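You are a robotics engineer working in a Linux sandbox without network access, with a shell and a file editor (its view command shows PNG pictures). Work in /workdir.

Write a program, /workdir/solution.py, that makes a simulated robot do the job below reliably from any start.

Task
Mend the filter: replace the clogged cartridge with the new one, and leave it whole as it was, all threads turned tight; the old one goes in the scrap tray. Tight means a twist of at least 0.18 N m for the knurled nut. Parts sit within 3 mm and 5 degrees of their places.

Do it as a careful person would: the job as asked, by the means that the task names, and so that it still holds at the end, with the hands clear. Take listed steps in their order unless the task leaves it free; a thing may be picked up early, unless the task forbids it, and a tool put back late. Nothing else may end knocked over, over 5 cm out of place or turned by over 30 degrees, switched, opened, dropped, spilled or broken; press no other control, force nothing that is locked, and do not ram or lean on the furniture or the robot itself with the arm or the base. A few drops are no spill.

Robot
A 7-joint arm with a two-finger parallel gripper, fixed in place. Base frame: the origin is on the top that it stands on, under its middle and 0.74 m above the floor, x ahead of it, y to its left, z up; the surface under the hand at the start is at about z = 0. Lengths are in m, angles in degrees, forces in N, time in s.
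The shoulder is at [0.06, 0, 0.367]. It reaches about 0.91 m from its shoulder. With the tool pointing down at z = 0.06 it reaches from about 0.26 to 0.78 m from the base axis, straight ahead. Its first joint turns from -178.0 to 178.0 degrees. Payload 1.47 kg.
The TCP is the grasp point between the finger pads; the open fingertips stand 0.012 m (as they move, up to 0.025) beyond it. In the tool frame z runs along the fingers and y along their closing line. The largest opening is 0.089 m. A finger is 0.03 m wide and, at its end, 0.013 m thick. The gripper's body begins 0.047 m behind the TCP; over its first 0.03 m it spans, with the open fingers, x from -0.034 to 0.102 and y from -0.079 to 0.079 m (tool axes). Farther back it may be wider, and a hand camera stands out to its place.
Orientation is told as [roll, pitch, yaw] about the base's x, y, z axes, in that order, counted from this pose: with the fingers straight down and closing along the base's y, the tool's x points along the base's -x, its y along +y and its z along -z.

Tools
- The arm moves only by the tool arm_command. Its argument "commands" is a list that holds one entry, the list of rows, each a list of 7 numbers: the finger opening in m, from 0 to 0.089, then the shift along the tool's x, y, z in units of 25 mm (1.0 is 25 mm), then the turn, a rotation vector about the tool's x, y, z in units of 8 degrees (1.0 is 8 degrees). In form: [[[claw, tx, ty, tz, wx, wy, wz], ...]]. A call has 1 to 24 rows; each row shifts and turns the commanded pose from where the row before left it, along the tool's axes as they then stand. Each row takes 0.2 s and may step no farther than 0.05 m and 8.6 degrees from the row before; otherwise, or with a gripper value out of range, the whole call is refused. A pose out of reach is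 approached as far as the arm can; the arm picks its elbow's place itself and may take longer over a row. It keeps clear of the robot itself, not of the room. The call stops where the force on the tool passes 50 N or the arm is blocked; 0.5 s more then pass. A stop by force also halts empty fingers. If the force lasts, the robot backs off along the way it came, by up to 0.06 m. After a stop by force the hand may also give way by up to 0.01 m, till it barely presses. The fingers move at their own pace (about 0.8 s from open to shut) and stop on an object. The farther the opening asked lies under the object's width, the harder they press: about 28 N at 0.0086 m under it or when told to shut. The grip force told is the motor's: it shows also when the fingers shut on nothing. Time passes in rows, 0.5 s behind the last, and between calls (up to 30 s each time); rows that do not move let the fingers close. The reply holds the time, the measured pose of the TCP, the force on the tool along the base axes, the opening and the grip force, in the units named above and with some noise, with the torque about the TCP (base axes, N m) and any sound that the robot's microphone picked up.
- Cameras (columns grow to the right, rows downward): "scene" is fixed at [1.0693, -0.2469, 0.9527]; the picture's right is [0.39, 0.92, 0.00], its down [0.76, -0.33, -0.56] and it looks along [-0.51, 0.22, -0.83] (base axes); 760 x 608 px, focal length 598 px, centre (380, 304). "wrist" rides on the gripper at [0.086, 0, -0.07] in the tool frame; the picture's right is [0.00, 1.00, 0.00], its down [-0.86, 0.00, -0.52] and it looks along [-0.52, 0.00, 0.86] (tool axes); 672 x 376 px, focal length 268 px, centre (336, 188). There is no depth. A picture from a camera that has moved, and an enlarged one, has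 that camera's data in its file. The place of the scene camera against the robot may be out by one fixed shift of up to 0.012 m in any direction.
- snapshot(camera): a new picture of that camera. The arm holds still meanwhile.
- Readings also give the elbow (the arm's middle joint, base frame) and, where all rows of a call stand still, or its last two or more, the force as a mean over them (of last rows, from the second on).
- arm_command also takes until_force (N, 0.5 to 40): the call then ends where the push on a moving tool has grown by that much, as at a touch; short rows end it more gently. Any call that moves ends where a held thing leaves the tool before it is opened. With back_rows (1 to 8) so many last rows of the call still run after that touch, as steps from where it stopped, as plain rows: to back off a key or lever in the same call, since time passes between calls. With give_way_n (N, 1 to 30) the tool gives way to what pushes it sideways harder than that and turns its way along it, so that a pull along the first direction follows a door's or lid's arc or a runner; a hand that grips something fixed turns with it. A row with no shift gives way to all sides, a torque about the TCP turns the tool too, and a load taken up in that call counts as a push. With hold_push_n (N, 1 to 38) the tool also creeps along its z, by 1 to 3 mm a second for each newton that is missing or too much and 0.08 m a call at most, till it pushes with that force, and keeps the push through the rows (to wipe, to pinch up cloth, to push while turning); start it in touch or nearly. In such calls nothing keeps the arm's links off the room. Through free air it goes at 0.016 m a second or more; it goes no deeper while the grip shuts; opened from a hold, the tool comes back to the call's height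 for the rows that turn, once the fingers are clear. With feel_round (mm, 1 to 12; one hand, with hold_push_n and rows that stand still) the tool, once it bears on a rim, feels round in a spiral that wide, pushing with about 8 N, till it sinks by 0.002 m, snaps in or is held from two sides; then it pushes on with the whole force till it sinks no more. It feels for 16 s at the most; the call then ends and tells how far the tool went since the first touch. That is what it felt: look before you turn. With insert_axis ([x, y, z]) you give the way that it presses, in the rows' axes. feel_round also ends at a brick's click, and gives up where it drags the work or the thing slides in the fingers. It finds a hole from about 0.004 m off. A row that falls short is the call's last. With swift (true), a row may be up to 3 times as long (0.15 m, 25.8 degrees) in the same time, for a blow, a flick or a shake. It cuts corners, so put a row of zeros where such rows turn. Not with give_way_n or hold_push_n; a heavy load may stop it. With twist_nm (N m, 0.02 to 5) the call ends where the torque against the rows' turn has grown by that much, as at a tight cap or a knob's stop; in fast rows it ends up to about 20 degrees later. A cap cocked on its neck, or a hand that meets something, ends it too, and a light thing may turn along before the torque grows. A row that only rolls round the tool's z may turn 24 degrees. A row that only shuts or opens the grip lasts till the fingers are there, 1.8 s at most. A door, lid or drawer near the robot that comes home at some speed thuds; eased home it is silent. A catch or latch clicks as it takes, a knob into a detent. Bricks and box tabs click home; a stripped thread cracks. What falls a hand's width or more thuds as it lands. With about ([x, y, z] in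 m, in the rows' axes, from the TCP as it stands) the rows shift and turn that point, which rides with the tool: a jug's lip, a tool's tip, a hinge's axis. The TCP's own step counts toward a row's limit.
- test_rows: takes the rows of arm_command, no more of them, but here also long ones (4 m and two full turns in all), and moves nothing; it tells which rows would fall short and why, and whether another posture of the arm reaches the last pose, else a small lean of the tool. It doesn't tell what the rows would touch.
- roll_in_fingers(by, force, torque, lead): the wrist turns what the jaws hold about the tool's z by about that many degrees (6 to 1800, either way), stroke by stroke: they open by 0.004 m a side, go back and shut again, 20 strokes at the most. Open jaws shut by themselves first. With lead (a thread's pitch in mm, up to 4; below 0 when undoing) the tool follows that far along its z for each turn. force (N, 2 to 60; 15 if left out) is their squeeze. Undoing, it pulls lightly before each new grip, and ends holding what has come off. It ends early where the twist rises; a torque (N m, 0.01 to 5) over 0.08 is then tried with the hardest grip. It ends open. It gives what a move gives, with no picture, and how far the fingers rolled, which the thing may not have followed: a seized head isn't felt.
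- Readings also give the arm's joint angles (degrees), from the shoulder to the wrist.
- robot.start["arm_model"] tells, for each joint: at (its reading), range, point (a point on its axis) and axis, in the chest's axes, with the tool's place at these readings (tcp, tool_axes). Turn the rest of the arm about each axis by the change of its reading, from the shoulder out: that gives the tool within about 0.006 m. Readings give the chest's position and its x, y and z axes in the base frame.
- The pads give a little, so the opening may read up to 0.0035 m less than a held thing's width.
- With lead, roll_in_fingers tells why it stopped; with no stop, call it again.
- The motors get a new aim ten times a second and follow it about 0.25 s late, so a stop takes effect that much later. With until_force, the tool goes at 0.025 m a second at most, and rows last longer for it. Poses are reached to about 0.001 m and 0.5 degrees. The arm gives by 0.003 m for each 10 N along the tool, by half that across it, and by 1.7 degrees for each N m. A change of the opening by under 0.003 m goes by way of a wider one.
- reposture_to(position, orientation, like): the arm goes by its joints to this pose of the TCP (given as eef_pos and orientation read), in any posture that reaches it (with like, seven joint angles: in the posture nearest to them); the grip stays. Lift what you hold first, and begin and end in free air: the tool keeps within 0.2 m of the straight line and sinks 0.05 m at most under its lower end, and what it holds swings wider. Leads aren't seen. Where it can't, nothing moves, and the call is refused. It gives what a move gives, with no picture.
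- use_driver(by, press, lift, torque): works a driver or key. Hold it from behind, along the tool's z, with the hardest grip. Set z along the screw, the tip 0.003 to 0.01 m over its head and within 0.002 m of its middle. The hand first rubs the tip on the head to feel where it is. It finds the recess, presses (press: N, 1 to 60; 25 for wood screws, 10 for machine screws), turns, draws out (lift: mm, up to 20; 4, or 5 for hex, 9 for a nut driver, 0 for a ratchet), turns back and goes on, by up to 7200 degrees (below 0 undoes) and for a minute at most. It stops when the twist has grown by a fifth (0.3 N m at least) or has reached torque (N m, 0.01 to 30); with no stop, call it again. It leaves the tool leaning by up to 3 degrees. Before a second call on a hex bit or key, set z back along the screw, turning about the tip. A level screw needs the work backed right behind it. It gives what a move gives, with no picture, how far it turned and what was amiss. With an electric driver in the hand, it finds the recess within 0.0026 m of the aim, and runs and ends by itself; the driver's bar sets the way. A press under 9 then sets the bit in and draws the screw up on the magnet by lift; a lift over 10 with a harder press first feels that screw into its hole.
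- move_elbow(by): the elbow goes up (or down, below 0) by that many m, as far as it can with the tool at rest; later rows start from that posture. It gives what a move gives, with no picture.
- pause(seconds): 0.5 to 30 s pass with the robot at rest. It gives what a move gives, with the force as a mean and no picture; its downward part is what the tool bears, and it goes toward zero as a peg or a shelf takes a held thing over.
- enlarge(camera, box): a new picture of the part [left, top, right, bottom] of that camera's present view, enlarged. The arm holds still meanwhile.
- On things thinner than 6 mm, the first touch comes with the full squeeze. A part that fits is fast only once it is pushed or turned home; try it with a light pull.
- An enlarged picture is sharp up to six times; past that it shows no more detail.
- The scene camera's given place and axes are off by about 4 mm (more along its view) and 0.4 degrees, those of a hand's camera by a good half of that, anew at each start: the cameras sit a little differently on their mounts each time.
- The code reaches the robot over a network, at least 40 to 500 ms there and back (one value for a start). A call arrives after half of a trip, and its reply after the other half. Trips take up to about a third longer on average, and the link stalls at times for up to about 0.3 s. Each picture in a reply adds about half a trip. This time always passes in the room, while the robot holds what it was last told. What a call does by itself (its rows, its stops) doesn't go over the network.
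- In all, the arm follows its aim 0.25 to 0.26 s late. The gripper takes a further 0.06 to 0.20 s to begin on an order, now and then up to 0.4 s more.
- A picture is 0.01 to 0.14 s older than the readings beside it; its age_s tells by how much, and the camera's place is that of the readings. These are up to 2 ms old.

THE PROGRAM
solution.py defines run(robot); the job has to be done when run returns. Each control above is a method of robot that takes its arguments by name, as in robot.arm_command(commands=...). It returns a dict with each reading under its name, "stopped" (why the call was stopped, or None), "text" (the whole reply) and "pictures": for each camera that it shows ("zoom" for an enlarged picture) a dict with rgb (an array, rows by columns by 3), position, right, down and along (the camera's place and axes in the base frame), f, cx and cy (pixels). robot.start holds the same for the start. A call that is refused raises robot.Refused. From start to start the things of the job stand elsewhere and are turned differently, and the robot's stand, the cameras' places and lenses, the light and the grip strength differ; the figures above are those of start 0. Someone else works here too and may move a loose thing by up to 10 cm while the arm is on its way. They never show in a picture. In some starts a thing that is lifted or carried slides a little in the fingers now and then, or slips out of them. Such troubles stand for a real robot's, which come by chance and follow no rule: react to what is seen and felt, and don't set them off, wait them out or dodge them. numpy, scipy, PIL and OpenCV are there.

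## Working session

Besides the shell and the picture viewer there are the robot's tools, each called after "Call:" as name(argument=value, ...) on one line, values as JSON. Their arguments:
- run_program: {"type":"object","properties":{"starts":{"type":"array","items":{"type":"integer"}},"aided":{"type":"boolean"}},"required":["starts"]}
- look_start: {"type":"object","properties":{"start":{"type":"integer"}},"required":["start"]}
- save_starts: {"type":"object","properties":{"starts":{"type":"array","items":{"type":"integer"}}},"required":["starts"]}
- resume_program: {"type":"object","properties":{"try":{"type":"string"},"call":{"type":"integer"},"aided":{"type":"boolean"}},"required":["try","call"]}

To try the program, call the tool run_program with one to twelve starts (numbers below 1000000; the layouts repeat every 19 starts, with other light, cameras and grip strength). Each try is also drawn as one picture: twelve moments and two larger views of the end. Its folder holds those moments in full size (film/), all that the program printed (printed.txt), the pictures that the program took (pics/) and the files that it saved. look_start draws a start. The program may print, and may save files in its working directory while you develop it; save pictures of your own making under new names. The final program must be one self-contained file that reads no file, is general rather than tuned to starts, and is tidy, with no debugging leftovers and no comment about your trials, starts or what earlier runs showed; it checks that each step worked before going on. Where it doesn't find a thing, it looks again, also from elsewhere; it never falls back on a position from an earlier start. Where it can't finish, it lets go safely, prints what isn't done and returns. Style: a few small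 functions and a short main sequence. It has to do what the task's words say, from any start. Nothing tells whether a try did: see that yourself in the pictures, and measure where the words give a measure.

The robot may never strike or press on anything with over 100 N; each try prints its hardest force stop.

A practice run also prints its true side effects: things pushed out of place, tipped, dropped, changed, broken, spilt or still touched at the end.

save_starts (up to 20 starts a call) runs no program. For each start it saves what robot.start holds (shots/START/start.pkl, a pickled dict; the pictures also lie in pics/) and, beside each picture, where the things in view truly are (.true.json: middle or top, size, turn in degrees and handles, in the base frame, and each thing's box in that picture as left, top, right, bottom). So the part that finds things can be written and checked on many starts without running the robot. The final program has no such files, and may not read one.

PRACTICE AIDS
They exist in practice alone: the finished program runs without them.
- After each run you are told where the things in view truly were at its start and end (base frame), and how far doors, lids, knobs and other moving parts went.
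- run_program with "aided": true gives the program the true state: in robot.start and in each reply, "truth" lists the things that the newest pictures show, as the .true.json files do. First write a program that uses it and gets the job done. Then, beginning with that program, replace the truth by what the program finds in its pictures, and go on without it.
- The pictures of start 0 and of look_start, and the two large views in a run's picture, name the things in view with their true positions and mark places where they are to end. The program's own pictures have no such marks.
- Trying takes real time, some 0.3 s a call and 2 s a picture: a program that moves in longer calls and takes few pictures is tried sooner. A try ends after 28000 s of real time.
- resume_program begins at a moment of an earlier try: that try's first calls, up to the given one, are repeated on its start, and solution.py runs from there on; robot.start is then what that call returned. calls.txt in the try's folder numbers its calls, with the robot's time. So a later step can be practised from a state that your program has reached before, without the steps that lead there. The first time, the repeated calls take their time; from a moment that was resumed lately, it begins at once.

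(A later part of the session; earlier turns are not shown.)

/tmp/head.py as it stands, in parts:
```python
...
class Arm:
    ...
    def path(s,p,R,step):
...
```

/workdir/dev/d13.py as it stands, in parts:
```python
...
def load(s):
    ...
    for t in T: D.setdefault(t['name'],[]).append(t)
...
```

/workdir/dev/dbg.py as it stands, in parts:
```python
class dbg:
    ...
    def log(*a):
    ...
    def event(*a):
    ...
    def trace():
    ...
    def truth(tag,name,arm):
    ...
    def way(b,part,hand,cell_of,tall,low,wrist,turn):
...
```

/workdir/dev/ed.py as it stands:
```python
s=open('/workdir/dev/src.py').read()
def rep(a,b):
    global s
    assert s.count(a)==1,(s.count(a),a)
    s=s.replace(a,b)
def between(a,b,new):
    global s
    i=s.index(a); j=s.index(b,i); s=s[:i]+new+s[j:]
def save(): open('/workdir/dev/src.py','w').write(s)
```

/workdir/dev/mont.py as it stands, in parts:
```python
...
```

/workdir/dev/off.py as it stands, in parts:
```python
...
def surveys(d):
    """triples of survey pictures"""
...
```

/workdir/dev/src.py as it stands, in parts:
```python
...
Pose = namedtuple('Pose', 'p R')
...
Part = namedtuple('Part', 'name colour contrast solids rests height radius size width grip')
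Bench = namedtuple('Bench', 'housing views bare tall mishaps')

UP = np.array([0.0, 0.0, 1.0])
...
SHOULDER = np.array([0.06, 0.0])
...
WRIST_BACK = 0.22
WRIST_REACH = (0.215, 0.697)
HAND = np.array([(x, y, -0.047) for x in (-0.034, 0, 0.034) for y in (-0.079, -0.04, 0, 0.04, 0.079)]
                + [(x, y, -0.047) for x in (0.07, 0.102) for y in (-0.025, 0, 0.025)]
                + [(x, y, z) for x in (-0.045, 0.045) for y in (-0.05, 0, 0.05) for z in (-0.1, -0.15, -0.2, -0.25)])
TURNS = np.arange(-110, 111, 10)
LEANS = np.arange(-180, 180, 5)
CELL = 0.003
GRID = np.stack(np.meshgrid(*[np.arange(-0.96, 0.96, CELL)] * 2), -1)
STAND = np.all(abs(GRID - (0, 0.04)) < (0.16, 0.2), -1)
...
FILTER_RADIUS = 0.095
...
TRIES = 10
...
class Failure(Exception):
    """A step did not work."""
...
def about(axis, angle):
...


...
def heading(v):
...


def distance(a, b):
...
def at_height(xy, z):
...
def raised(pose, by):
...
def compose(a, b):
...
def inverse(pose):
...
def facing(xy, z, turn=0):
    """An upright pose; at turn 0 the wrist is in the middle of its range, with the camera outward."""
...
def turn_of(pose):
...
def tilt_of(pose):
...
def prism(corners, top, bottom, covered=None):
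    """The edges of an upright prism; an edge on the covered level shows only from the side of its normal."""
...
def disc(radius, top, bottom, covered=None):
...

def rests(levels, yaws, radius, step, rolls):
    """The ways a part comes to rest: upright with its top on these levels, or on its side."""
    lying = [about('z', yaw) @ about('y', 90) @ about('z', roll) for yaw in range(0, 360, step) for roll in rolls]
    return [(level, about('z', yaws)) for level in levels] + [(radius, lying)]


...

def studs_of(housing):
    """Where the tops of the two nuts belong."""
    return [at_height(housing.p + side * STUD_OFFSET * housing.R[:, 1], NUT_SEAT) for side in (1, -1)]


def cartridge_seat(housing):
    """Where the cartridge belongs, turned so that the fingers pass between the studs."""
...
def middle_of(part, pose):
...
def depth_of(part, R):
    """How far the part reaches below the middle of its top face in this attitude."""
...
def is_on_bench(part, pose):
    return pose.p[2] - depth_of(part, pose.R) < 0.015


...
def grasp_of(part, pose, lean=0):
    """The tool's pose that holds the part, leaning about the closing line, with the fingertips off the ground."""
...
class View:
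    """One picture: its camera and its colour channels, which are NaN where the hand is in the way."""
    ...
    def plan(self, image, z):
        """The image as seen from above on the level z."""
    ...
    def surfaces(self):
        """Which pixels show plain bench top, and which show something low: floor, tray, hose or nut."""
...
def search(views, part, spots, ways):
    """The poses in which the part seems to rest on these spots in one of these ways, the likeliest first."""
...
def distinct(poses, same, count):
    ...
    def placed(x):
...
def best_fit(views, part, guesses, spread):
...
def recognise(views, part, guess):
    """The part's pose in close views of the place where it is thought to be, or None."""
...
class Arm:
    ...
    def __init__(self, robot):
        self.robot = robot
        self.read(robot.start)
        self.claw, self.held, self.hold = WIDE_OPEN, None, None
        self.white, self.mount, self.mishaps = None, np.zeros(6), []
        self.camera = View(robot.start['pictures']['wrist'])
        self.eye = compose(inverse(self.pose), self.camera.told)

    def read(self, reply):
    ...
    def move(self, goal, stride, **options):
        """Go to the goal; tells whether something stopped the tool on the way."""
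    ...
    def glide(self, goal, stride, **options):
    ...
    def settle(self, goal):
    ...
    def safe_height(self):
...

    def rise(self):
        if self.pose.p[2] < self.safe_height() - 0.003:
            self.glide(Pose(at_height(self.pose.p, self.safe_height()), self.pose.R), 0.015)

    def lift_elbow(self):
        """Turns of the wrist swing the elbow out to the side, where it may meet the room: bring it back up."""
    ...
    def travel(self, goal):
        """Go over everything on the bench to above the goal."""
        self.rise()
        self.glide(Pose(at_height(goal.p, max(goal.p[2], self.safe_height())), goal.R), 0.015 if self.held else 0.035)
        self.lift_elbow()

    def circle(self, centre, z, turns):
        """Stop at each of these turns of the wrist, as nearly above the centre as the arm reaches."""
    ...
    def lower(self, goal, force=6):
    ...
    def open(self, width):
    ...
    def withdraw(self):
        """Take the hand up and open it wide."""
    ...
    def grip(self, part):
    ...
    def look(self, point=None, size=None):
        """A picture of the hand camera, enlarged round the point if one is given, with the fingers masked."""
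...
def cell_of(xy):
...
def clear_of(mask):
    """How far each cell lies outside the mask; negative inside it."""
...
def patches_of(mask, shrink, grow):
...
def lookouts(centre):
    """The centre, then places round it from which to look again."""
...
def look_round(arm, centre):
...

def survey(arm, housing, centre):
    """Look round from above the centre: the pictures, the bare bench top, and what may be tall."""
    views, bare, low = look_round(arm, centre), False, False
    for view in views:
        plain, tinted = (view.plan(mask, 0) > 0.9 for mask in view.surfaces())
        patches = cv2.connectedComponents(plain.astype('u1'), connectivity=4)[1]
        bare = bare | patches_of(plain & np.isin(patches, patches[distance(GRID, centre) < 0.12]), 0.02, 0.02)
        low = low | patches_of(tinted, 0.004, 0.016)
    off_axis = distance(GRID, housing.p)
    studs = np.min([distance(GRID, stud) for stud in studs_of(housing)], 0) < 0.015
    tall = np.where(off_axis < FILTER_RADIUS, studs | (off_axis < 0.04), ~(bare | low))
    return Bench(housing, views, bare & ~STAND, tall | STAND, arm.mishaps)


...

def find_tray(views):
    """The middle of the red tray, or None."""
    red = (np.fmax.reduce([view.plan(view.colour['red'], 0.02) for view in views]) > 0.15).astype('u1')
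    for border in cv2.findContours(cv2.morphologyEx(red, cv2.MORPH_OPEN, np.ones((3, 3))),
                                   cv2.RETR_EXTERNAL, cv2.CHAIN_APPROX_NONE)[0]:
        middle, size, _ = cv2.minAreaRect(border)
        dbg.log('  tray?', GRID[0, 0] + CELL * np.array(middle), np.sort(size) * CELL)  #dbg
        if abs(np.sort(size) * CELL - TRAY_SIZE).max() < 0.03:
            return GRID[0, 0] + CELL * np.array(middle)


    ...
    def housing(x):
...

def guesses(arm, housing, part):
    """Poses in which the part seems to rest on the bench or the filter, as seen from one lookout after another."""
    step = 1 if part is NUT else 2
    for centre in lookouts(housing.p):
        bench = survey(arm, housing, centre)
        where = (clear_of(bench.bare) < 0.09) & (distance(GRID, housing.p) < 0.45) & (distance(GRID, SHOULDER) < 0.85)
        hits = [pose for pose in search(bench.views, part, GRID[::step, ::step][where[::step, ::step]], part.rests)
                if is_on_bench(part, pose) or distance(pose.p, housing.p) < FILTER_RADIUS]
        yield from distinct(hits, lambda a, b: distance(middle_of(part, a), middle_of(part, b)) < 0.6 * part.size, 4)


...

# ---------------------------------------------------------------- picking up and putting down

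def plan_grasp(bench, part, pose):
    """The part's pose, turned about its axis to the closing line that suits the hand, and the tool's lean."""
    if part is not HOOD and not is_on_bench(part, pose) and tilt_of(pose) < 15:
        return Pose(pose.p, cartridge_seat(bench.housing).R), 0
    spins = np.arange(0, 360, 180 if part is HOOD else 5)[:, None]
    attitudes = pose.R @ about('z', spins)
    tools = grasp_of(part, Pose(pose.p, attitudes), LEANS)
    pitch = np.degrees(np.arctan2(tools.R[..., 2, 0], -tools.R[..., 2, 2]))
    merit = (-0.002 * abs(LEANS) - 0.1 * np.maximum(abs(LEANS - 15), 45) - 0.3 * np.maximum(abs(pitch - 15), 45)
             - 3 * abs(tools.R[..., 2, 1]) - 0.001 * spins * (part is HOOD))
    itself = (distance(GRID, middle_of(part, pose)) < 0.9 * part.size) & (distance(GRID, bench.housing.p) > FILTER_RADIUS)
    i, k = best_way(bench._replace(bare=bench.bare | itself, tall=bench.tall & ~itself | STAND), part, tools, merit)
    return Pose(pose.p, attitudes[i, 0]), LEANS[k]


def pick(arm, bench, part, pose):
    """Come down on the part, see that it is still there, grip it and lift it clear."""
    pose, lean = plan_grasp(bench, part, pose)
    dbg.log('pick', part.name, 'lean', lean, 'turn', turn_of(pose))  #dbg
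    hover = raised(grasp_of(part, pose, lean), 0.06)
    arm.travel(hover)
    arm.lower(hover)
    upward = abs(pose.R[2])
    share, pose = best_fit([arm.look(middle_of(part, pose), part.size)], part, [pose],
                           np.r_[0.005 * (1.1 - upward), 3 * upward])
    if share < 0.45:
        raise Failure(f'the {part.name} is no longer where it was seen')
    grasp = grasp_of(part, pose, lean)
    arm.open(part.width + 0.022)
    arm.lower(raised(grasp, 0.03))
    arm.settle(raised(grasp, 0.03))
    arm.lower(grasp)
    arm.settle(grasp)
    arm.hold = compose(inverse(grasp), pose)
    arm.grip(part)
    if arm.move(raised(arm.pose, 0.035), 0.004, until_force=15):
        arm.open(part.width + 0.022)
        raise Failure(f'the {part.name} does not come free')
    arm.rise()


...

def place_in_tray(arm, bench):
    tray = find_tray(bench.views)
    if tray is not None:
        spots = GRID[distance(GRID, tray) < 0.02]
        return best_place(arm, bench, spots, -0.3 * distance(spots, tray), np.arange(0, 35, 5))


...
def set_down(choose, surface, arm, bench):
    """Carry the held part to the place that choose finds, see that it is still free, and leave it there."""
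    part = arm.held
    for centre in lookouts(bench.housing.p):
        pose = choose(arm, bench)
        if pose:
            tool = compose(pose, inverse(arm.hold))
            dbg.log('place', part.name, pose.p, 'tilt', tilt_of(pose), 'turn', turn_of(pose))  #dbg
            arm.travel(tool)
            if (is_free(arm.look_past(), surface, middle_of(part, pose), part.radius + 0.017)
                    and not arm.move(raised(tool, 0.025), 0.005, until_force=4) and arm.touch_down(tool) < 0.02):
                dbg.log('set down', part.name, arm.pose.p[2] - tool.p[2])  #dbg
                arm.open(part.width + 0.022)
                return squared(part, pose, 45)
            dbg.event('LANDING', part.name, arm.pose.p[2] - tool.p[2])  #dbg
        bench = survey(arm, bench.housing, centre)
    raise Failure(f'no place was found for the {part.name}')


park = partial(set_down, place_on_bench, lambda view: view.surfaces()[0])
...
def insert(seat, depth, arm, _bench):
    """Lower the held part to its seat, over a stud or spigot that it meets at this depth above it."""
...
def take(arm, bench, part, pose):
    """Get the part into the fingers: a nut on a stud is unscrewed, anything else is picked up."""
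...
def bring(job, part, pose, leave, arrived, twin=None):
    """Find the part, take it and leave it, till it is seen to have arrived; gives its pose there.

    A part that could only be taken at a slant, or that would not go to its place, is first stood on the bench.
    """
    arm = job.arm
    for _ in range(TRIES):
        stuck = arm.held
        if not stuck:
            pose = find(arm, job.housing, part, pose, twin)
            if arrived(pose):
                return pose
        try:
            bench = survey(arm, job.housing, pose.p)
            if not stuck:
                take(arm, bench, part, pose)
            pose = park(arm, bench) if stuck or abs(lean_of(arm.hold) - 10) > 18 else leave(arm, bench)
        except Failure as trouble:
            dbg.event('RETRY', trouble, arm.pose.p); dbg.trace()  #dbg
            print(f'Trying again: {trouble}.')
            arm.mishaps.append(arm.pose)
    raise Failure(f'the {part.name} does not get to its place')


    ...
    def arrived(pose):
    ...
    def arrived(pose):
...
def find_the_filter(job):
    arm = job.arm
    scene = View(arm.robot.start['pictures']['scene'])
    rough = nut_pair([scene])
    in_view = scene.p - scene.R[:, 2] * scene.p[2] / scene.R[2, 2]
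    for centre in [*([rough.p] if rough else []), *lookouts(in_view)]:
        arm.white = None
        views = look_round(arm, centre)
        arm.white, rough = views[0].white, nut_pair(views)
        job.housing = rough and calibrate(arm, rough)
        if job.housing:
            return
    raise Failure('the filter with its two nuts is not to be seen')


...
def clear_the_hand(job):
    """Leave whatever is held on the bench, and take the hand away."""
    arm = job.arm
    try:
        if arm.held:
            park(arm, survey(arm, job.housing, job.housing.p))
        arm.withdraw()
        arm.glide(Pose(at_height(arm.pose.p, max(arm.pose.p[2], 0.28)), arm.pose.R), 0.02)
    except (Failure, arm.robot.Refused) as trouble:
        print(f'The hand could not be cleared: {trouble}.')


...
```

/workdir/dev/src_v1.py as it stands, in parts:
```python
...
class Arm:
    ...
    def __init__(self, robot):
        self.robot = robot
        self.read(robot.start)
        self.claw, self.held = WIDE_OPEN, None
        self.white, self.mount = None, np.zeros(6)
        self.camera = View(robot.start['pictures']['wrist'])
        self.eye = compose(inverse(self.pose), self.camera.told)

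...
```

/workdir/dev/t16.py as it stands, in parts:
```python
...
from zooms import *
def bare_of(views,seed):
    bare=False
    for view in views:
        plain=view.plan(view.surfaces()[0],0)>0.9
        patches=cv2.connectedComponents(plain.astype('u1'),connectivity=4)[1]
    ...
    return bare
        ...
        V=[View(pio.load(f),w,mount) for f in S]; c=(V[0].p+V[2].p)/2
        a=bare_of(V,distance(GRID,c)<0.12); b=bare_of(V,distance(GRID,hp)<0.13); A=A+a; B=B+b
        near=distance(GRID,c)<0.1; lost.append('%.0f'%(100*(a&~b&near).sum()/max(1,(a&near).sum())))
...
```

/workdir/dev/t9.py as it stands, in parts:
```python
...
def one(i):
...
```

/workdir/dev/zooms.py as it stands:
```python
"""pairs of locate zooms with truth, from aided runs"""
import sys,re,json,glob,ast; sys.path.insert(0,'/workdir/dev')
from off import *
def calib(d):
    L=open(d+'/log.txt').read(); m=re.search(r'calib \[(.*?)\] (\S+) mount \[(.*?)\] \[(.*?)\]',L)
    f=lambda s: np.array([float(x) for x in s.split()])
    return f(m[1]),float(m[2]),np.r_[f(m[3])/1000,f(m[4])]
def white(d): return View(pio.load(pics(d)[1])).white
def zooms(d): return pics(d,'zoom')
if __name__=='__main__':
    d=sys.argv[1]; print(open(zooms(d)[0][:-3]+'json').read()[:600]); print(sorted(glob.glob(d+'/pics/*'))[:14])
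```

View /tmp/o.png

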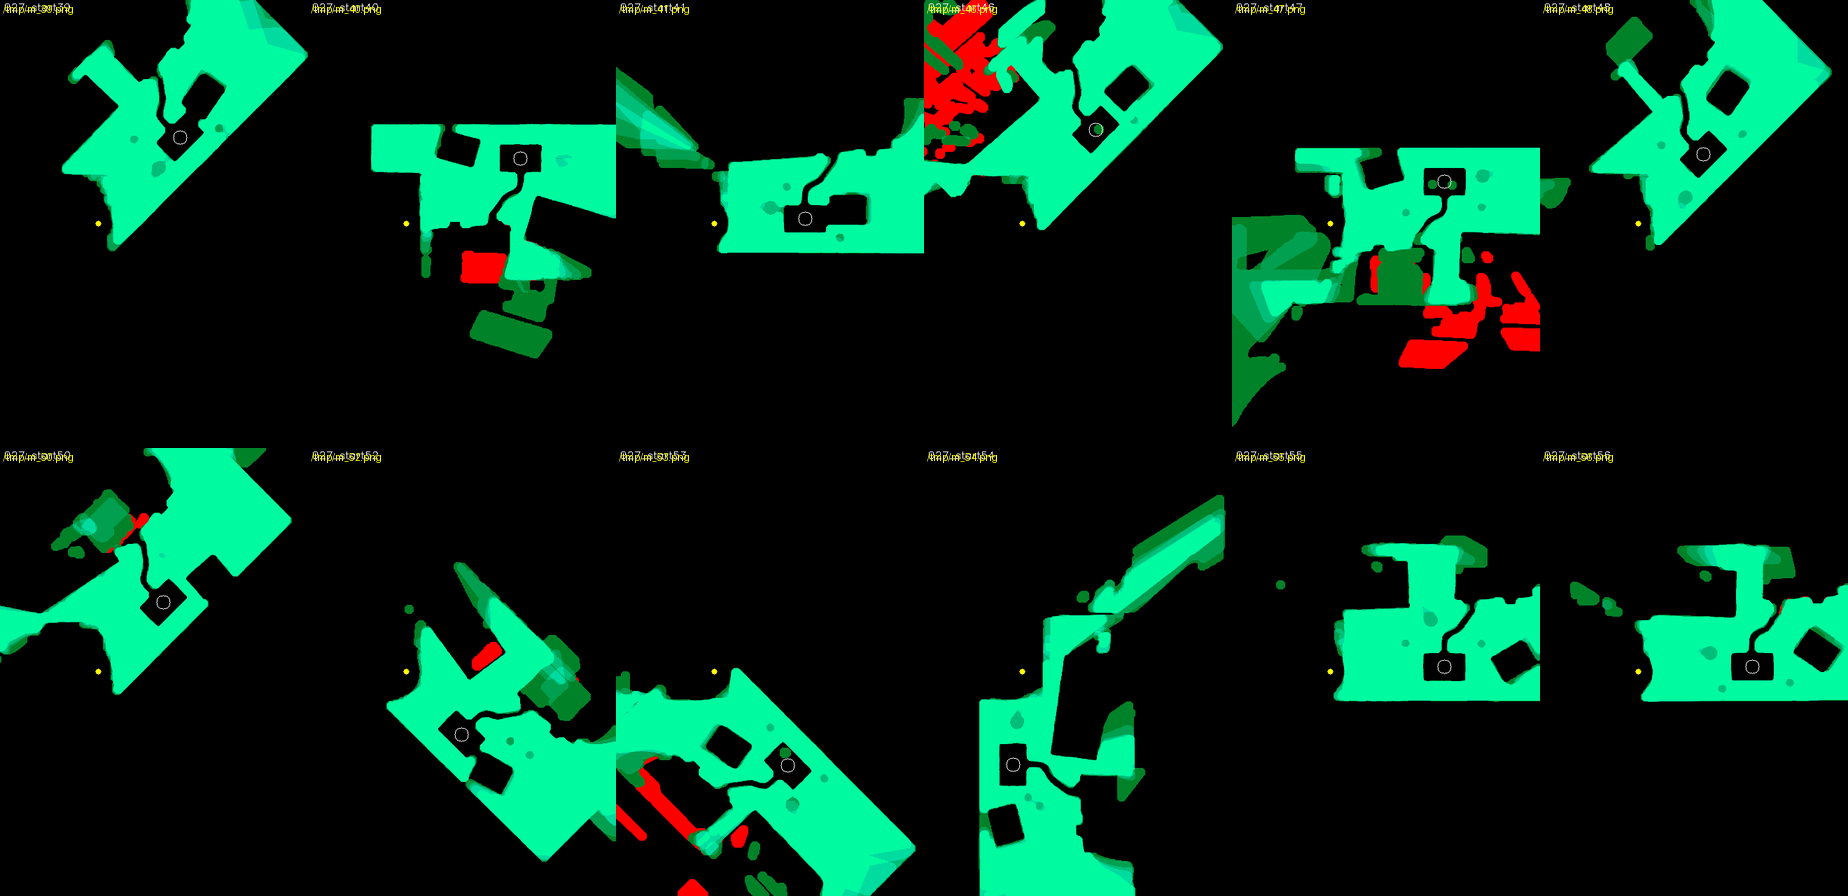

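```bash
cd /workdir && python3 - <<'EOF'
s=open('dev/t16.py').read()
s=s.replace("""def bare_of(views,seed):""","""def bare2(views,seed,e):
    bare=False
    for view in views:
        inner=clear_of(view.plan(view.surfaces()[0],0)>0.9)<-e
        patches=cv2.connectedComponents(inner.astype('u1'),connectivity=4)[1]
        bare=bare|(clear_of(inner&np.isin(patches,patches[seed]))<=e)
    return bare
def bare_of(views,seed):""").replace("b=bare_of(V,distance(GRID,hp)<0.13)","b=bare2(V,distance(GRID,hp)<0.14,E)").replace("ims=[]","import os; E=float(os.environ['E'])")
open('dev/t16.py','w').write(s)
EOF
cd dev; export OMP_NUM_THREADS=1 E=0.012; (python3 t16.py ../runs/027_start{39,40,41,46,47,48} > /tmp/a.txt &  python3 t16.py ../runs/027_start{50,52,53,54,55,56} > /tmp/b.txt; wait); cat /tmp/a.txt /tmp/b.txt; python3 mont.py 6 0.6 /tmp/m_*.png
```

```text
39 0 0 0 0 0 0 0 0 0 0 0
40 0 0 0 0 0 3 0 0 1 0 0 0 0
41 0 0 0 0 1 0 0 0 4 0 0
46 0 0 0 0 0 0 0 0 46 0 0 0 1 1 1 1 1 1 1 1 1
47 0 0 0 0 0 0 0 0 22 0 0
48 0 0 0 0 0 0 0 0 0 12 0 0
50 0 0 0 0 0 0 0 0 0 1 0 0 4 13 0 0 0 0 0 0 0
52 0 0 0 0 0 0 0 0 0 0 0 0 68 0 0
53 0 0 0 0 0 14 0 0 47 0 0
54 0 0 0 0 0 0 0 0 1 0 0
55 0 0 0 0 0 0 0 0 0 0 0
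56 1 0 0 0 0 4 0 0 3 0 0
```

View /tmp/o.png

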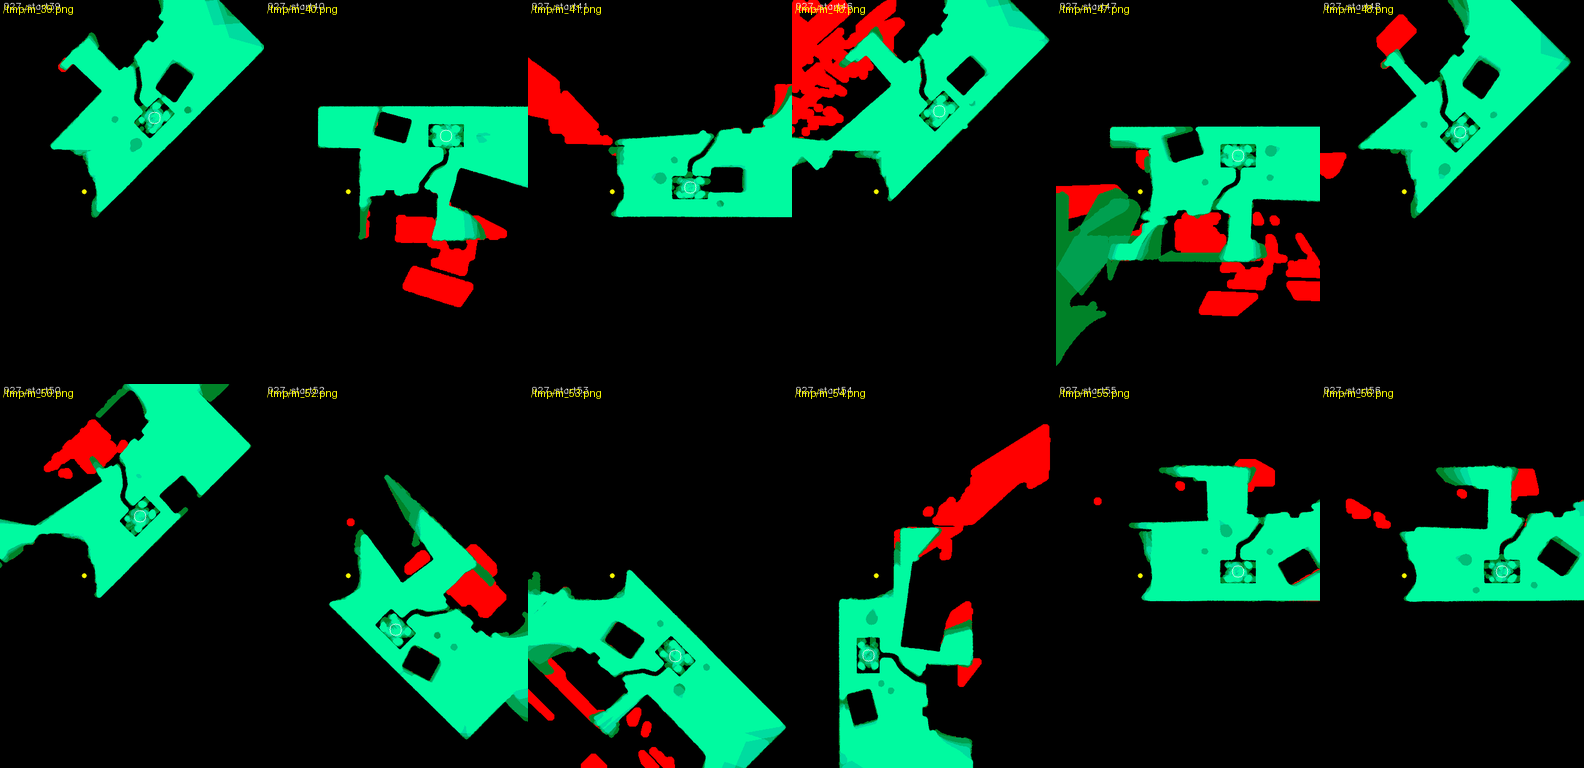

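```bash
cd /workdir && cat > dev/t17.py <<'EOF'
from zooms import *
exec(open('t16.py').read().split('import os')[0].split('from zooms import *')[1])
out=[]
for s,k in [(46,8),(47,8),(53,8),(53,5),(48,9)]:
    d='../runs/027_start%d'%s; hp,yaw,mount=calib(d); w=white(d)
    V=[View(pio.load(f),w,mount) for f in surveys(d)[k]]; c=(V[0].p+V[2].p)/2
    a=bare_of(V,distance(GRID,c)<0.12); b=bare2(V,abs(distance(GRID,hp)-0.12)<0.02,0.012)
    i,j=cell_of(c); sl=np.s_[max(0,i-90):i+90,j-90:j+90]
    col=[np.nan_to_num(np.dstack([v.plan(v.rgb[...,n],0) for n in (2,1,0)]))[sl] for v in V[::2]]
    col.append(np.dstack([b*0,b*200,(a&~b)*255])[sl]); out.append(np.vstack([cv2.resize(x[::-1].astype('u1'),(300,300)) for x in col]))
cv2.imwrite('/tmp/o.png',np.hstack(out))
EOF
cd dev; python3 t17.py
```

```text
(no output)
```

View /tmp/o.png

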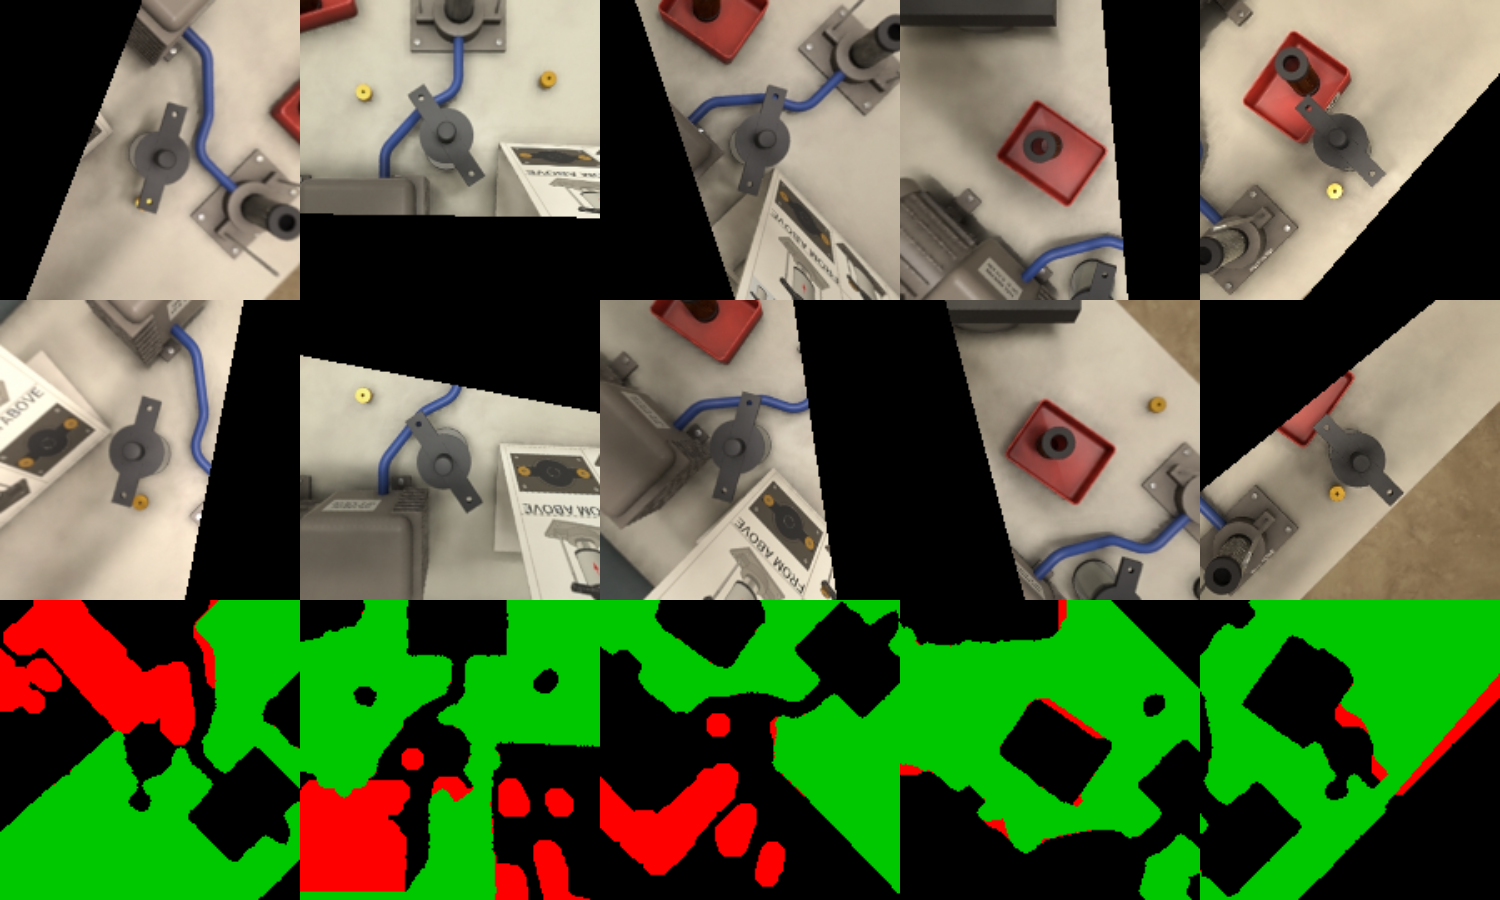

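```bash
cd /workdir && cp dev/src.py dev/src_v2b.py && python3 - <<'EOF'
import numpy as np
from scipy.spatial import ConvexHull
a=np.linspace(0,2*np.pi,180,endpoint=False); c=lambda r,z: np.c_[r*np.cos(a),r*np.sin(a),np.full(180,z)]
P=np.r_[c(.0384,0),c(.0384,-.095),c(.013,.0235),[(x*.0139,y*.078,z) for x in(1,-1) for y in(1,-1) for z in(0,-.008)]]
H=ConvexHull(P)
for com in (-.015,-.03,-.045):
    G=np.array([0,0,com]); out=set()
    for s,e in zip(H.simplices,H.equations):
        q=G-(e[:3]@G+e[3])*e[:3]; w=np.linalg.lstsq(np.r_[P[s].T,[[1,1,1]]],np.r_[q,1],rcond=None)[0]
        if w.min()>-1e-6: out.add((round(np.degrees(np.arccos(-e[2]))),round(np.degrees(np.arctan2(abs(e[1]),abs(e[0])))),round(-e[3],4)))
    print(com,sorted(out))
EOF
ls runs/027_start52/pics | tail -5; tail -22 runs/027_start52/calls.txt | head -8; grep -n "97[0-9]\.\|98[0-9]\." runs/027_start52/calls.txt
```

```text
-0.015 [(0, 0, np.float64(0.095)), (66, 90, np.float64(0.0743)), (90, 1, np.float64(0.0384)), (90, 3, np.float64(0.0384)), (90, 5, np.float64(0.0384)), (90, 7, np.float64(0.0384)), (90, 9, np.float64(0.0384)), (90, 11, np.float64(0.0384)), (90, 13, np.float64(0.0384)), (90, 15, np.float64(0.0384)), (90, 17, np.float64(0.0384)), (90, 19, np.float64(0.0384)), (137, 1, np.float64(0.0261)), (137, 3, np.float64(0.0261)), (137, 5, np.float64(0.0261)), (137, 7, np.float64(0.0261)), (137, 9, np.float64(0.0261)), (137, 11, np.float64(0.0261)), (137, 13, np.float64(0.0261)), (137, 15, np.float64(0.0261)), (137, 17, np.float64(0.0261)), (137, 19, np.float64(0.0261)), (160, 69, np.float64(0.0265)), (160, 71, np.float64(0.0265)), (160, 73, np.float64(0.0265)), (160, 75, np.float64(0.0265)), (160, 77, np.float64(0.0265)), (160, 79, np.float64(0.0265)), (160, 81, np.float64(0.0265)), (160, 83, np.float64(0.0265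)), (160, 85, np.float64(0.0265)), (160, 87, np.float64(0.0265)), (160, 89, np.float64(0.0265)), (160, 90, np.float64(0.0265)), (180, 0, np.float64(0.0235))]
-0.03 [(0, 0, np.float64(0.095)), (66, 90, np.float64(0.0743)), (90, 1, np.float64(0.0384)), (90, 3, np.float64(0.0384)), (90, 5, np.float64(0.0384)), (90, 7, np.float64(0.0384)), (90, 9, np.float64(0.0384)), (90, 11, np.float64(0.0384)), (90, 13, np.float64(0.0384)), (90, 15, np.float64(0.0384)), (90, 17, np.float64(0.0384)), (90, 19, np.float64(0.0384)), (137, 1, np.float64(0.0261)), (137, 3, np.float64(0.0261)), (137, 5, np.float64(0.0261)), (137, 7, np.float64(0.0261)), (137, 9, np.float64(0.0261)), (137, 11, np.float64(0.0261)), (137, 13, np.float64(0.0261)), (137, 15, np.float64(0.0261)), (137, 17, np.float64(0.0261)), (137, 19, np.float64(0.0261)), (160, 79, np.float64(0.0265)), (160, 81, np.float64(0.0265)), (160, 90, np.float64(0.0265)), (180, 0, np.float64(0.0235))]
-0.045 [(0, 0, np.float64(0.095)), (65, 79, np.float64(0.0751)), (65, 81, np.float64(0.0751)), (66, 90, np.float64(0.0743)), (90, 1, np.float64(0.0384)), (90, 3, np.float64(0.0384)), (90, 5, np.float64(0.0384)), (90, 7, np.float64(0.0384)), (90, 9, np.float64(0.0384)), (90, 11, np.float64(0.0384)), (90, 13, np.float64(0.0384)), (90, 15, np.float64(0.0384)), (90, 17, np.float64(0.0384)), (90, 19, np.float64(0.0384)), (160, 79, np.float64(0.0265)), (160, 90, np.float64(0.0265)), (180, 0, np.float64(0.0235))]
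437_wrist.png
439_wrist.json
439_wrist.png
441_wrist.json
441_wrist.png
388 1077.5 s arm_command
389 1077.6 s snapshot
390 1081.0 s arm_command
391 1081.2 s snapshot
392 1113.8 s arm_command
393 1114.9 s move_elbow
394 1116.2 s move_elbow
395 1116.3 s snapshot
358:358 972.1 s arm_command
359:359 974.6 s arm_command
360:360 975.9 s arm_command
361:361 977.6 s arm_command
362:362 979.2 s arm_command
363:363 979.4 s enlarge
364:364 983.5 s arm_command
365:365 983.7 s enlarge
366:366 987.0 s arm_command
367:367 988.2 s move_elbow
368:368 989.5 s move_elbow
369:369 989.6 s snapshot
```

```bash
cd /workdir && python3 - <<'EOF'
import sys; sys.path.insert(0,'/workdir/dev')
from ed import *
rep("Bench = namedtuple('Bench', 'housing views bare tall mishaps')\n","")
rep("        self.white, self.mount, self.mishaps = None, np.zeros(6), []\n","        self.white, self.mount = None, np.zeros(6)\n")

between("def rests(","def studs_of(",'''def tipped(step, *ways):
    """The attitudes of a part that is tipped over in any direction; each way is a tilt and a roll about its axis."""
    return [about('z', yaw) @ about('y', tilt) @ about('z', roll) for yaw in range(0, 360, step) for tilt, roll in ways]


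def hood_solids(bar):
    corners = np.array([(1, 1), (-1, 1), (-1, -1), (1, -1)]) * bar
    return [disc(0.0384, 0, -0.0087), prism(corners, 0, -0.008), disc(0.013, 0.0235, 0)]


NUT = Part('nut', 'brass', 0.045, [disc(0.0137, -0.0004, -0.0102), disc(0.0078, -0.0102, -0.0157)],
           [(z, [np.eye(3)]) for z in (0.014, 0.022, 0.144, 0.155)] + [(0.014, tipped(30, (90, 0)))],
           height=0.016, radius=0.014, size=0.035, width=0.028, grip=-0.004)
NEW = Part('new cartridge', 'dark', 0.5, [disc(0.0249, 0, -0.008, -0.008), disc(0.0249, -0.062, -0.07, -0.062)],
           [(z, [np.eye(3)]) for z in (0.072, 0.104)] + [(0.026, tipped(12, (90, 0)))],
           height=0.07, radius=0.025, size=0.07, width=0.05, grip=-0.011)
OLD = NEW._replace(name='clogged cartridge')
HOOD = Part('hood', 'dark', 0.5, hood_solids((0.0139, 0.078)),
            [(z, about('z', range(0, 180, 8))) for z in (0.095, 0.125, 0.153)]
            + [(0.074, tipped(10, (66, 90))), (0.038, tipped(10, (90, -20), (90, 0), (90, 20))),
               (0.026, tipped(10, (137, -15), (137, 15), (160, 90), (180, 0)))],
            height=0.095, radius=0.038, size=0.1, width=0.026, grip=0.013)
HOOD_ACROSS_BAR = HOOD._replace(solids=hood_solids((0.078, 0.0139)))
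HOOD_BY_GLASS = HOOD._replace(width=0.076, grip=-0.055)


''')
rep("return pose.p[2] - depth_of(part, pose.R) < 0.015","return pose.p[2] - depth_of(part, pose.R) < 0.026")

rep('''        self.rise()
        self.glide(Pose(at_height(goal.p, max(goal.p[2], self.safe_height())), goal.R), 0.015 if self.held else 0.035)
        self.lift_elbow()
''','''        level, stride = max(goal.p[2], self.safe_height()), 0.015 if self.held else 0.035
        self.rise(level)
        self.glide(Pose(at_height(goal.p, max(level, self.pose.p[2])), goal.R), stride)
        if self.pose.p[2] > level + 0.003:
            self.glide(Pose(at_height(goal.p, level), goal.R), stride)
        self.lift_elbow()
''')
rep('''    def rise(self):
        if self.pose.p[2] < self.safe_height() - 0.003:
            self.glide(Pose(at_height(self.pose.p, self.safe_height()), self.pose.R), 0.015)
''','''    def rise(self, level=0):
        level = max(level, self.safe_height())
        if self.pose.p[2] < level - 0.003:
            self.glide(Pose(at_height(self.pose.p, level), self.pose.R), 0.015)
''')

between("def survey(","def find_tray(",'''class Bench:
    """Maps round the filter: the bench's top, what of it is bare now, what is low and what may be tall."""

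    def __init__(self, housing):
        self.housing, self.mishaps = housing, []
        self.off_axis = distance(GRID, housing.p)
        self.top = np.zeros_like(STAND)

    def survey(self, arm, centre):
        self.views = look_round(arm, centre)
        self.bare, self.low = np.zeros_like(STAND), np.zeros_like(STAND)
        for view in self.views:
            plain, tinted = (view.plan(mask, 0) > 0.9 for mask in view.surfaces())
            inner = clear_of(plain) < -0.012
            patches = cv2.connectedComponents(inner.astype('u1'), connectivity=4)[1]
            self.top |= clear_of(inner & np.isin(patches, patches[abs(self.off_axis - 0.12) < 0.02])) <= 0.012
            self.bare |= self.top & (clear_of(inner) <= 0.012) & ~STAND
            self.low |= patches_of(tinted, 0.004, 0.016)
        core = (np.min([distance(GRID, stud) for stud in studs_of(self.housing)], 0) < 0.015) | (self.off_axis < 0.04)
        self.tall = np.where(self.off_axis < FILTER_RADIUS, core, ~(self.bare | self.low)) | STAND

    def vacate(self, part, pose):
        """Take the part that is to be picked up out of the maps."""
        itself = (distance(GRID, middle_of(part, pose)) < 0.9 * part.size) & (self.off_axis > FILTER_RADIUS) & ~STAND
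        self.tall &= ~itself
        self.bare |= itself & (~self.low | (part is NUT))

    def best_way(self, part, tools, merit):
        """The index of the tool's pose within reach that best combines its merit with room for the hand."""
        tips = [(x, side * (part.width / 2 + 0.022), 0.02) for x in (-0.015, 0.015) for side in (-1, 1)]
        points = tools.p[..., None, :] + np.r_[HAND, tips] @ tools.R.swapaxes(-1, -2)
        tall, low = (np.where(points[..., 2] < level, clear_of(mask)[cell_of(points)], 1).min(-1)
                     for mask, level in ((self.tall, 0.2), (~self.bare, 0.045)))
        wrist, turn = distance(tools.p - WRIST_BACK * tools.R[..., 2], SHOULDER), abs(turn_of(tools))
        room = np.minimum(tall, 0.04) + 4 * np.minimum(tall, 0.008) + 0.5 * np.minimum(low, 0.02) + 4 * np.minimum(low, 0)
        strain = 10 * abs(wrist - np.clip(wrist, *WRIST_REACH)) + np.interp(turn, [0, 90, 130, 180], [0, 0.008, 0.04, 1])
        repeats = sum((distance(tools.p, p) < 0.03) & ((tools.R * R).sum((-1, -2)) > 2.9) for p, R in self.mishaps)
        score = merit + room - strain - 0.04 * repeats
        best = np.unravel_index(score.argmax(), score.shape)
        dbg.way(self, part, points[best], cell_of, tall[best], low[best], wrist[best], turn[best])  #dbg
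        return best


''')

between("def guesses(","# ---------------------------------------------------------------- picking up",'''def guesses(arm, bench, part):
    """Poses in which the part seems to rest on the bench or the filter, as seen from one lookout after another."""
    every = np.s_[::1, ::1] if part is NUT else np.s_[::2, ::2]
    for centre in lookouts(bench.housing.p):
        bench.survey(arm, centre)
        where = (clear_of(bench.top) < 0.09) & (bench.off_axis < 0.5) & (distance(GRID, SHOULDER) < 0.85)
        hits = [pose for pose in search(bench.views, part, GRID[every][where[every]], part.rests)
                if is_on_bench(part, pose) or distance(pose.p, bench.housing.p) < FILTER_RADIUS]
        yield from distinct(hits, lambda a, b: distance(middle_of(part, a), middle_of(part, b)) < 0.6 * part.size, 4)


def find(arm, bench, part, last, twin):
    """Where the part is now, looking first where it was last; twin is the pose of its like, if there is one."""
    arm.withdraw()
    for guess in chain([last] if last else [], guesses(arm, bench, part)):
        dbg.guess(part, guess)  #dbg
        if not twin or np.linalg.norm(guess.p - twin.p) > 0.025:
            middle = middle_of(part, guess)
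            pose = recognise([arm.look(middle, part.size) for _ in arm.circle(middle, 0.29, (-60, 60))], part, guess)
            if pose:
                dbg.log('found', part.name, middle_of(part, pose), 'tilt', tilt_of(pose), 'yaw', heading(pose.R[:, 1]) - 90)  #dbg
                dbg.truth('   truth', part.name, arm)  #dbg
                half_turned = last and pose.R[:, 1] @ last.R[:, 1] < 0
                return Pose(pose.p, pose.R @ about('z', 180)) if half_turned else pose
    raise Failure(f'the {part.name} is not to be seen')


''')

between("def plan_grasp(","def place_in_tray(",'''def as_gripped(part, pose):
    """A hood that rests on an end of its bar is gripped across the bar, an overturned one by its glass."""
    if part is HOOD and abs(pose.R[2, 1]) > 0.6:
        return HOOD_ACROSS_BAR, Pose(pose.p, pose.R @ about('z', 90))
    return HOOD_BY_GLASS if part is HOOD and tilt_of(pose) > 115 else part, pose


def lean_of(hold):
    """How far the fingers lean from the axis of the held part."""
    return np.degrees(np.arctan2(hold.R[0, 2], -hold.R[2, 2]))


def least_tilt(lean):
    """The tilt, in quarter turns from upright, at which a part held at this lean can be put on the bench."""
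    return -90 * np.sign(lean) * np.ceil((abs(lean - 15) - 47) / 90)


def plan_grasp(bench, part, pose):
    """The part's pose, turned about its axis to the closing line that suits the hand, and the tool's lean."""
    has_bar = part.name == HOOD.name
    if not has_bar and not is_on_bench(part, pose) and tilt_of(pose) < 15:
        return Pose(pose.p, cartridge_seat(bench.housing).R), 0
    spins = np.arange(0, 360, 180 if has_bar else 5)[:, None]
    attitudes = pose.R @ about('z', spins)
    tools = grasp_of(part, Pose(pose.p, attitudes), LEANS)
    pitch = np.degrees(np.arctan2(tools.R[..., 2, 0], -tools.R[..., 2, 2]))
    flaws = (0.002 * abs(pitch) + 0.3 * np.maximum(abs(pitch - 15), 45) + 3 * abs(tools.R[..., 2, 1])
             + 0.002 * abs(least_tilt(LEANS)) + 0.001 * spins * has_bar * (tilt_of(pose) < 15))
    bench.vacate(part, pose)
    i, k = bench.best_way(part, tools, -flaws)
    return Pose(pose.p, attitudes[i, 0]), LEANS[k]


def pick(arm, bench, part, pose):
    """Come down on the part, see that it is still there, grip it and lift it clear."""
    pose, lean = plan_grasp(bench, part, pose)
    dbg.log('pick', part.name, 'lean', lean, 'turn', turn_of(pose), 'tilt', tilt_of(pose), 'width', part.width)  #dbg
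    hover = raised(grasp_of(part, pose, lean), 0.06)
    arm.travel(hover)
    arm.lower(hover)
    upward = abs(pose.R[2])
    share, pose = best_fit([arm.look(middle_of(part, pose), part.size)], part, [pose],
                           np.r_[0.005 * (1.1 - upward), 3 * upward])
    if share < 0.4:
        raise Failure(f'the {part.name} is no longer where it was seen')
    grasp = grasp_of(part, pose, lean)
    arm.open(part.width + 0.022)
    arm.lower(raised(grasp, 0.03))
    arm.settle(raised(grasp, 0.03))
    arm.lower(grasp)
    arm.settle(grasp)
    arm.hold = compose(inverse(grasp), pose)
    arm.grip(part)
    if arm.move(raised(arm.pose, 0.035), 0.004, until_force=15):
        arm.open(part.width + 0.022)
        raise Failure(f'the {part.name} does not come free')
    dbg.maybe_drop(arm)  #dbg
    arm.rise()


def best_place(arm, bench, spots, merit, tilts):
    """The pose in which to put the held part on one of the spots, at one of the tilts."""
    part = arm.held
    R = facing(spots[:, None, None], 0, TURNS[:, None]).R @ about('y', tilts)
    p = at_height(spots[:, None, None] + part.height / 2 * R[..., :2, 2], 0) + depth_of(part, R)[..., None] * UP
    best = bench.best_way(part, compose(Pose(p, R), inverse(arm.hold)), merit[:, None, None] - 0.002 * abs(tilts))
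    return Pose(p[best], R[best])


def place_on_bench(arm, bench):
    """A bare place near the filter, away from tall things, the bench's edge and the robot's stand."""
    tilt = least_tilt(lean_of(arm.hold))
    need = (arm.held.size if tilt else arm.held.radius) + 0.015
    bare, radius = clear_of(~bench.bare | (bench.off_axis < FILTER_RADIUS)), distance(GRID, SHOULDER)
    spots = GRID[::4, ::4][((bare > need) & (radius > 0.28) & (radius < 0.67))[::4, ::4]]
    merit = 0.3 * (np.minimum(bare, need + 0.025) + np.minimum(clear_of(bench.tall), 3 * need) + np.minimum(radius, 0.36)
                   + np.minimum(clear_of(patches_of(bench.low, 0.09, 0.09)), 0.13)) - 0.1 * bench.off_axis
    return best_place(arm, bench, spots, merit[cell_of(spots)], np.array([tilt])) if len(spots) else None


''')
rep("""        spots = GRID[distance(GRID, tray) < 0.02]
        return best_place(arm, bench, spots, -0.3 * distance(spots, tray), np.arange(0, 35, 5))""","""        spots = GRID[distance(GRID, tray) < 0.02]
        return best_place(arm, bench, spots, -0.3 * distance(spots, tray), np.arange(0, 35, 5))""")
rep("        bench = survey(arm, bench.housing, centre)\n","        bench.survey(arm, centre)\n")
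rep("    pick(arm, bench, part, pose)\n","    pick(arm, bench, *as_gripped(part, pose))\n")
between("    arm = job.arm\n    for _ in range(TRIES):\n        stuck","    raise Failure(f'the {part.name} does not get to its place')",'''    arm, bench = job.arm, job.bench
    for _ in range(TRIES):
        stuck = arm.held
        if not stuck:
            pose = find(arm, bench, part, pose, twin)
            if arrived(pose):
                return pose
        try:
            bench.survey(arm, pose.p)
            if not stuck:
                take(arm, bench, part, pose)
            well_held = not stuck and arm.held is part and abs(lean_of(arm.hold) - 5) < 27
            pose = (leave if well_held else park)(arm, bench)
        except Failure as trouble:
            dbg.event('RETRY', trouble, arm.pose.p); dbg.trace()  #dbg
            print(f'Trying again: {trouble}.')
            bench.mishaps.append(arm.pose)
''')
rep("""        if job.housing:
            return
""","""        if job.housing:
            job.bench = Bench(job.housing)
            return
""")
rep("            park(arm, survey(arm, job.housing, job.housing.p))\n","            job.bench.survey(arm, job.housing.p)\n            park(arm, job.bench)\n")
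rep("        arm.glide(Pose(at_height(arm.pose.p, max(arm.pose.p[2], 0.28)), arm.pose.R), 0.02)\n","        arm.rise(0.28)\n")
save()
EOF
cat >> dev/dbg.py <<'EOF'
    DROP={}; rng=None; drops={}
    @staticmethod
    def maybe_drop(arm):
        name=arm.held.name.split()[0]
        if dbg.rng is None: dbg.rng=np.random.default_rng(int(dbg.robot.start['pictures']['scene' if 'scene' in dbg.robot.start['pictures'] else 'wrist']['rgb'].sum()))
        rng=dbg.rng; pr,most=dbg.DROP.get(name,(0,0))
        if dbg.drops.get(name,0)>=most or rng.random()>pr or tilt_of(compose(arm.pose,arm.hold))>10: return
        dbg.drops[name]=dbg.drops.get(name,0)+1
        z=rng.uniform(max(arm.pose.p[2],arm.safe_height()-.07),arm.safe_height()); arm.glide(Pose(at_height(arm.pose.p,z),arm.pose.R),.015)
        a=rng.random()*6.28; v=rng.choice([0,.02,.04,.06]); d=np.array([np.cos(a),np.sin(a),0])*v*.2
        w=rng.normal(size=2)*.3; r=[*(d@arm.pose.R/.025).tolist(),*w.tolist(),0]; W=arm.held.width
        dbg.event('DROP',name,z,v)
        arm.read(dbg.robot.arm_command(commands=[[[0 if i<1 else W+.001,*r] for i in range(4)]+[[W+.001]+[0]*6]*3])); arm.held=None; arm.open(W+.02)
        dbg.robot.pause(seconds=2)
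        T=dbg.robot.snapshot(camera='scene').get('truth',[])+dbg.robot.snapshot(camera='wrist').get('truth',[])
        dbg.log('DROPPED',set((t['name'][:3],tuple(t['centre']),t['tilt']) for t in T if name in t['name']))
        raise Failure('test drop')
EOF
cat > dev/t18.py <<'EOF'
"""simulate parking of nut, nut, hood on first surveys"""
from zooms import *
runs={}
for d in sorted(glob.glob('../runs/02[347]_start*')):
    if 'calib' in open(d+'/log.txt').read(): runs[int(d.split('start')[1])%19]=d
print(sorted(runs)); ims=[]
for k,d in sorted(runs.items()):
    hp,yaw,mount=calib(d); w=white(d); H=Pose(hp,about('z',yaw-90)); b=Bench(H); S=surveys(d)
    arm=SimpleNamespace(); im=None
    for n,(part,s) in enumerate([(NUT,1),(NUT,2),(HOOD,3)]):
        V=[View(pio.load(f),w,mount) for f in S[0 if n else 1]]; src.look_round=lambda a,c:V; b.survey(arm,hp)
        if n==0: placed=[]; im=np.zeros((*b.bare.shape,3),'u1')+60; im[b.bare]=(150,220,150); im[b.tall]=(120,40,120)
        for q in placed: m=distance(GRID,q)<0.022; b.bare&=~m; b.low|=m
        arm.held=part; p=Pose(np.zeros(3),np.eye(3)); arm.hold=compose(inverse(grasp_of(part,p)),p)
        pose=place_on_bench(arm,b); placed.append(pose.p); i,j=cell_of(pose.p); cv2.circle(im,(int(j),int(i)),int(part.radius/CELL),(0,0,255),-1)
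        if part is HOOD:
            e=[cell_of(pose.p+s*.078*pose.R[:,1]) for s in(1,-1)]; cv2.line(im,*[(int(j),int(i)) for i,j in e],(0,0,255),5)
    i,j=cell_of(SHOULDER); cv2.circle(im,(int(j),int(i)),4,(0,255,255),-1)
    i,j=cell_of(hp); im=np.pad(im,((130,130),(130,130),(0,0)))[i:i+260,j:j+260][::-1].copy(); cv2.putText(im,d[-2:],(5,15),0,.5,(255,255,255)); ims.append(im)
while len(ims)%6: ims.append(ims[0]*0)
cv2.imwrite('/tmp/o.png',np.vstack([np.hstack(ims[i:i+6]) for i in range(0,len(ims),6)]))
EOF
cd dev && OMP_NUM_THREADS=1 python3 t18.py
```

```text
[0, 1, 2, 3, 4, 5, 6, 7, 8, 9, 10, 11, 12, 13, 14, 15, 16, 17, 18]
```

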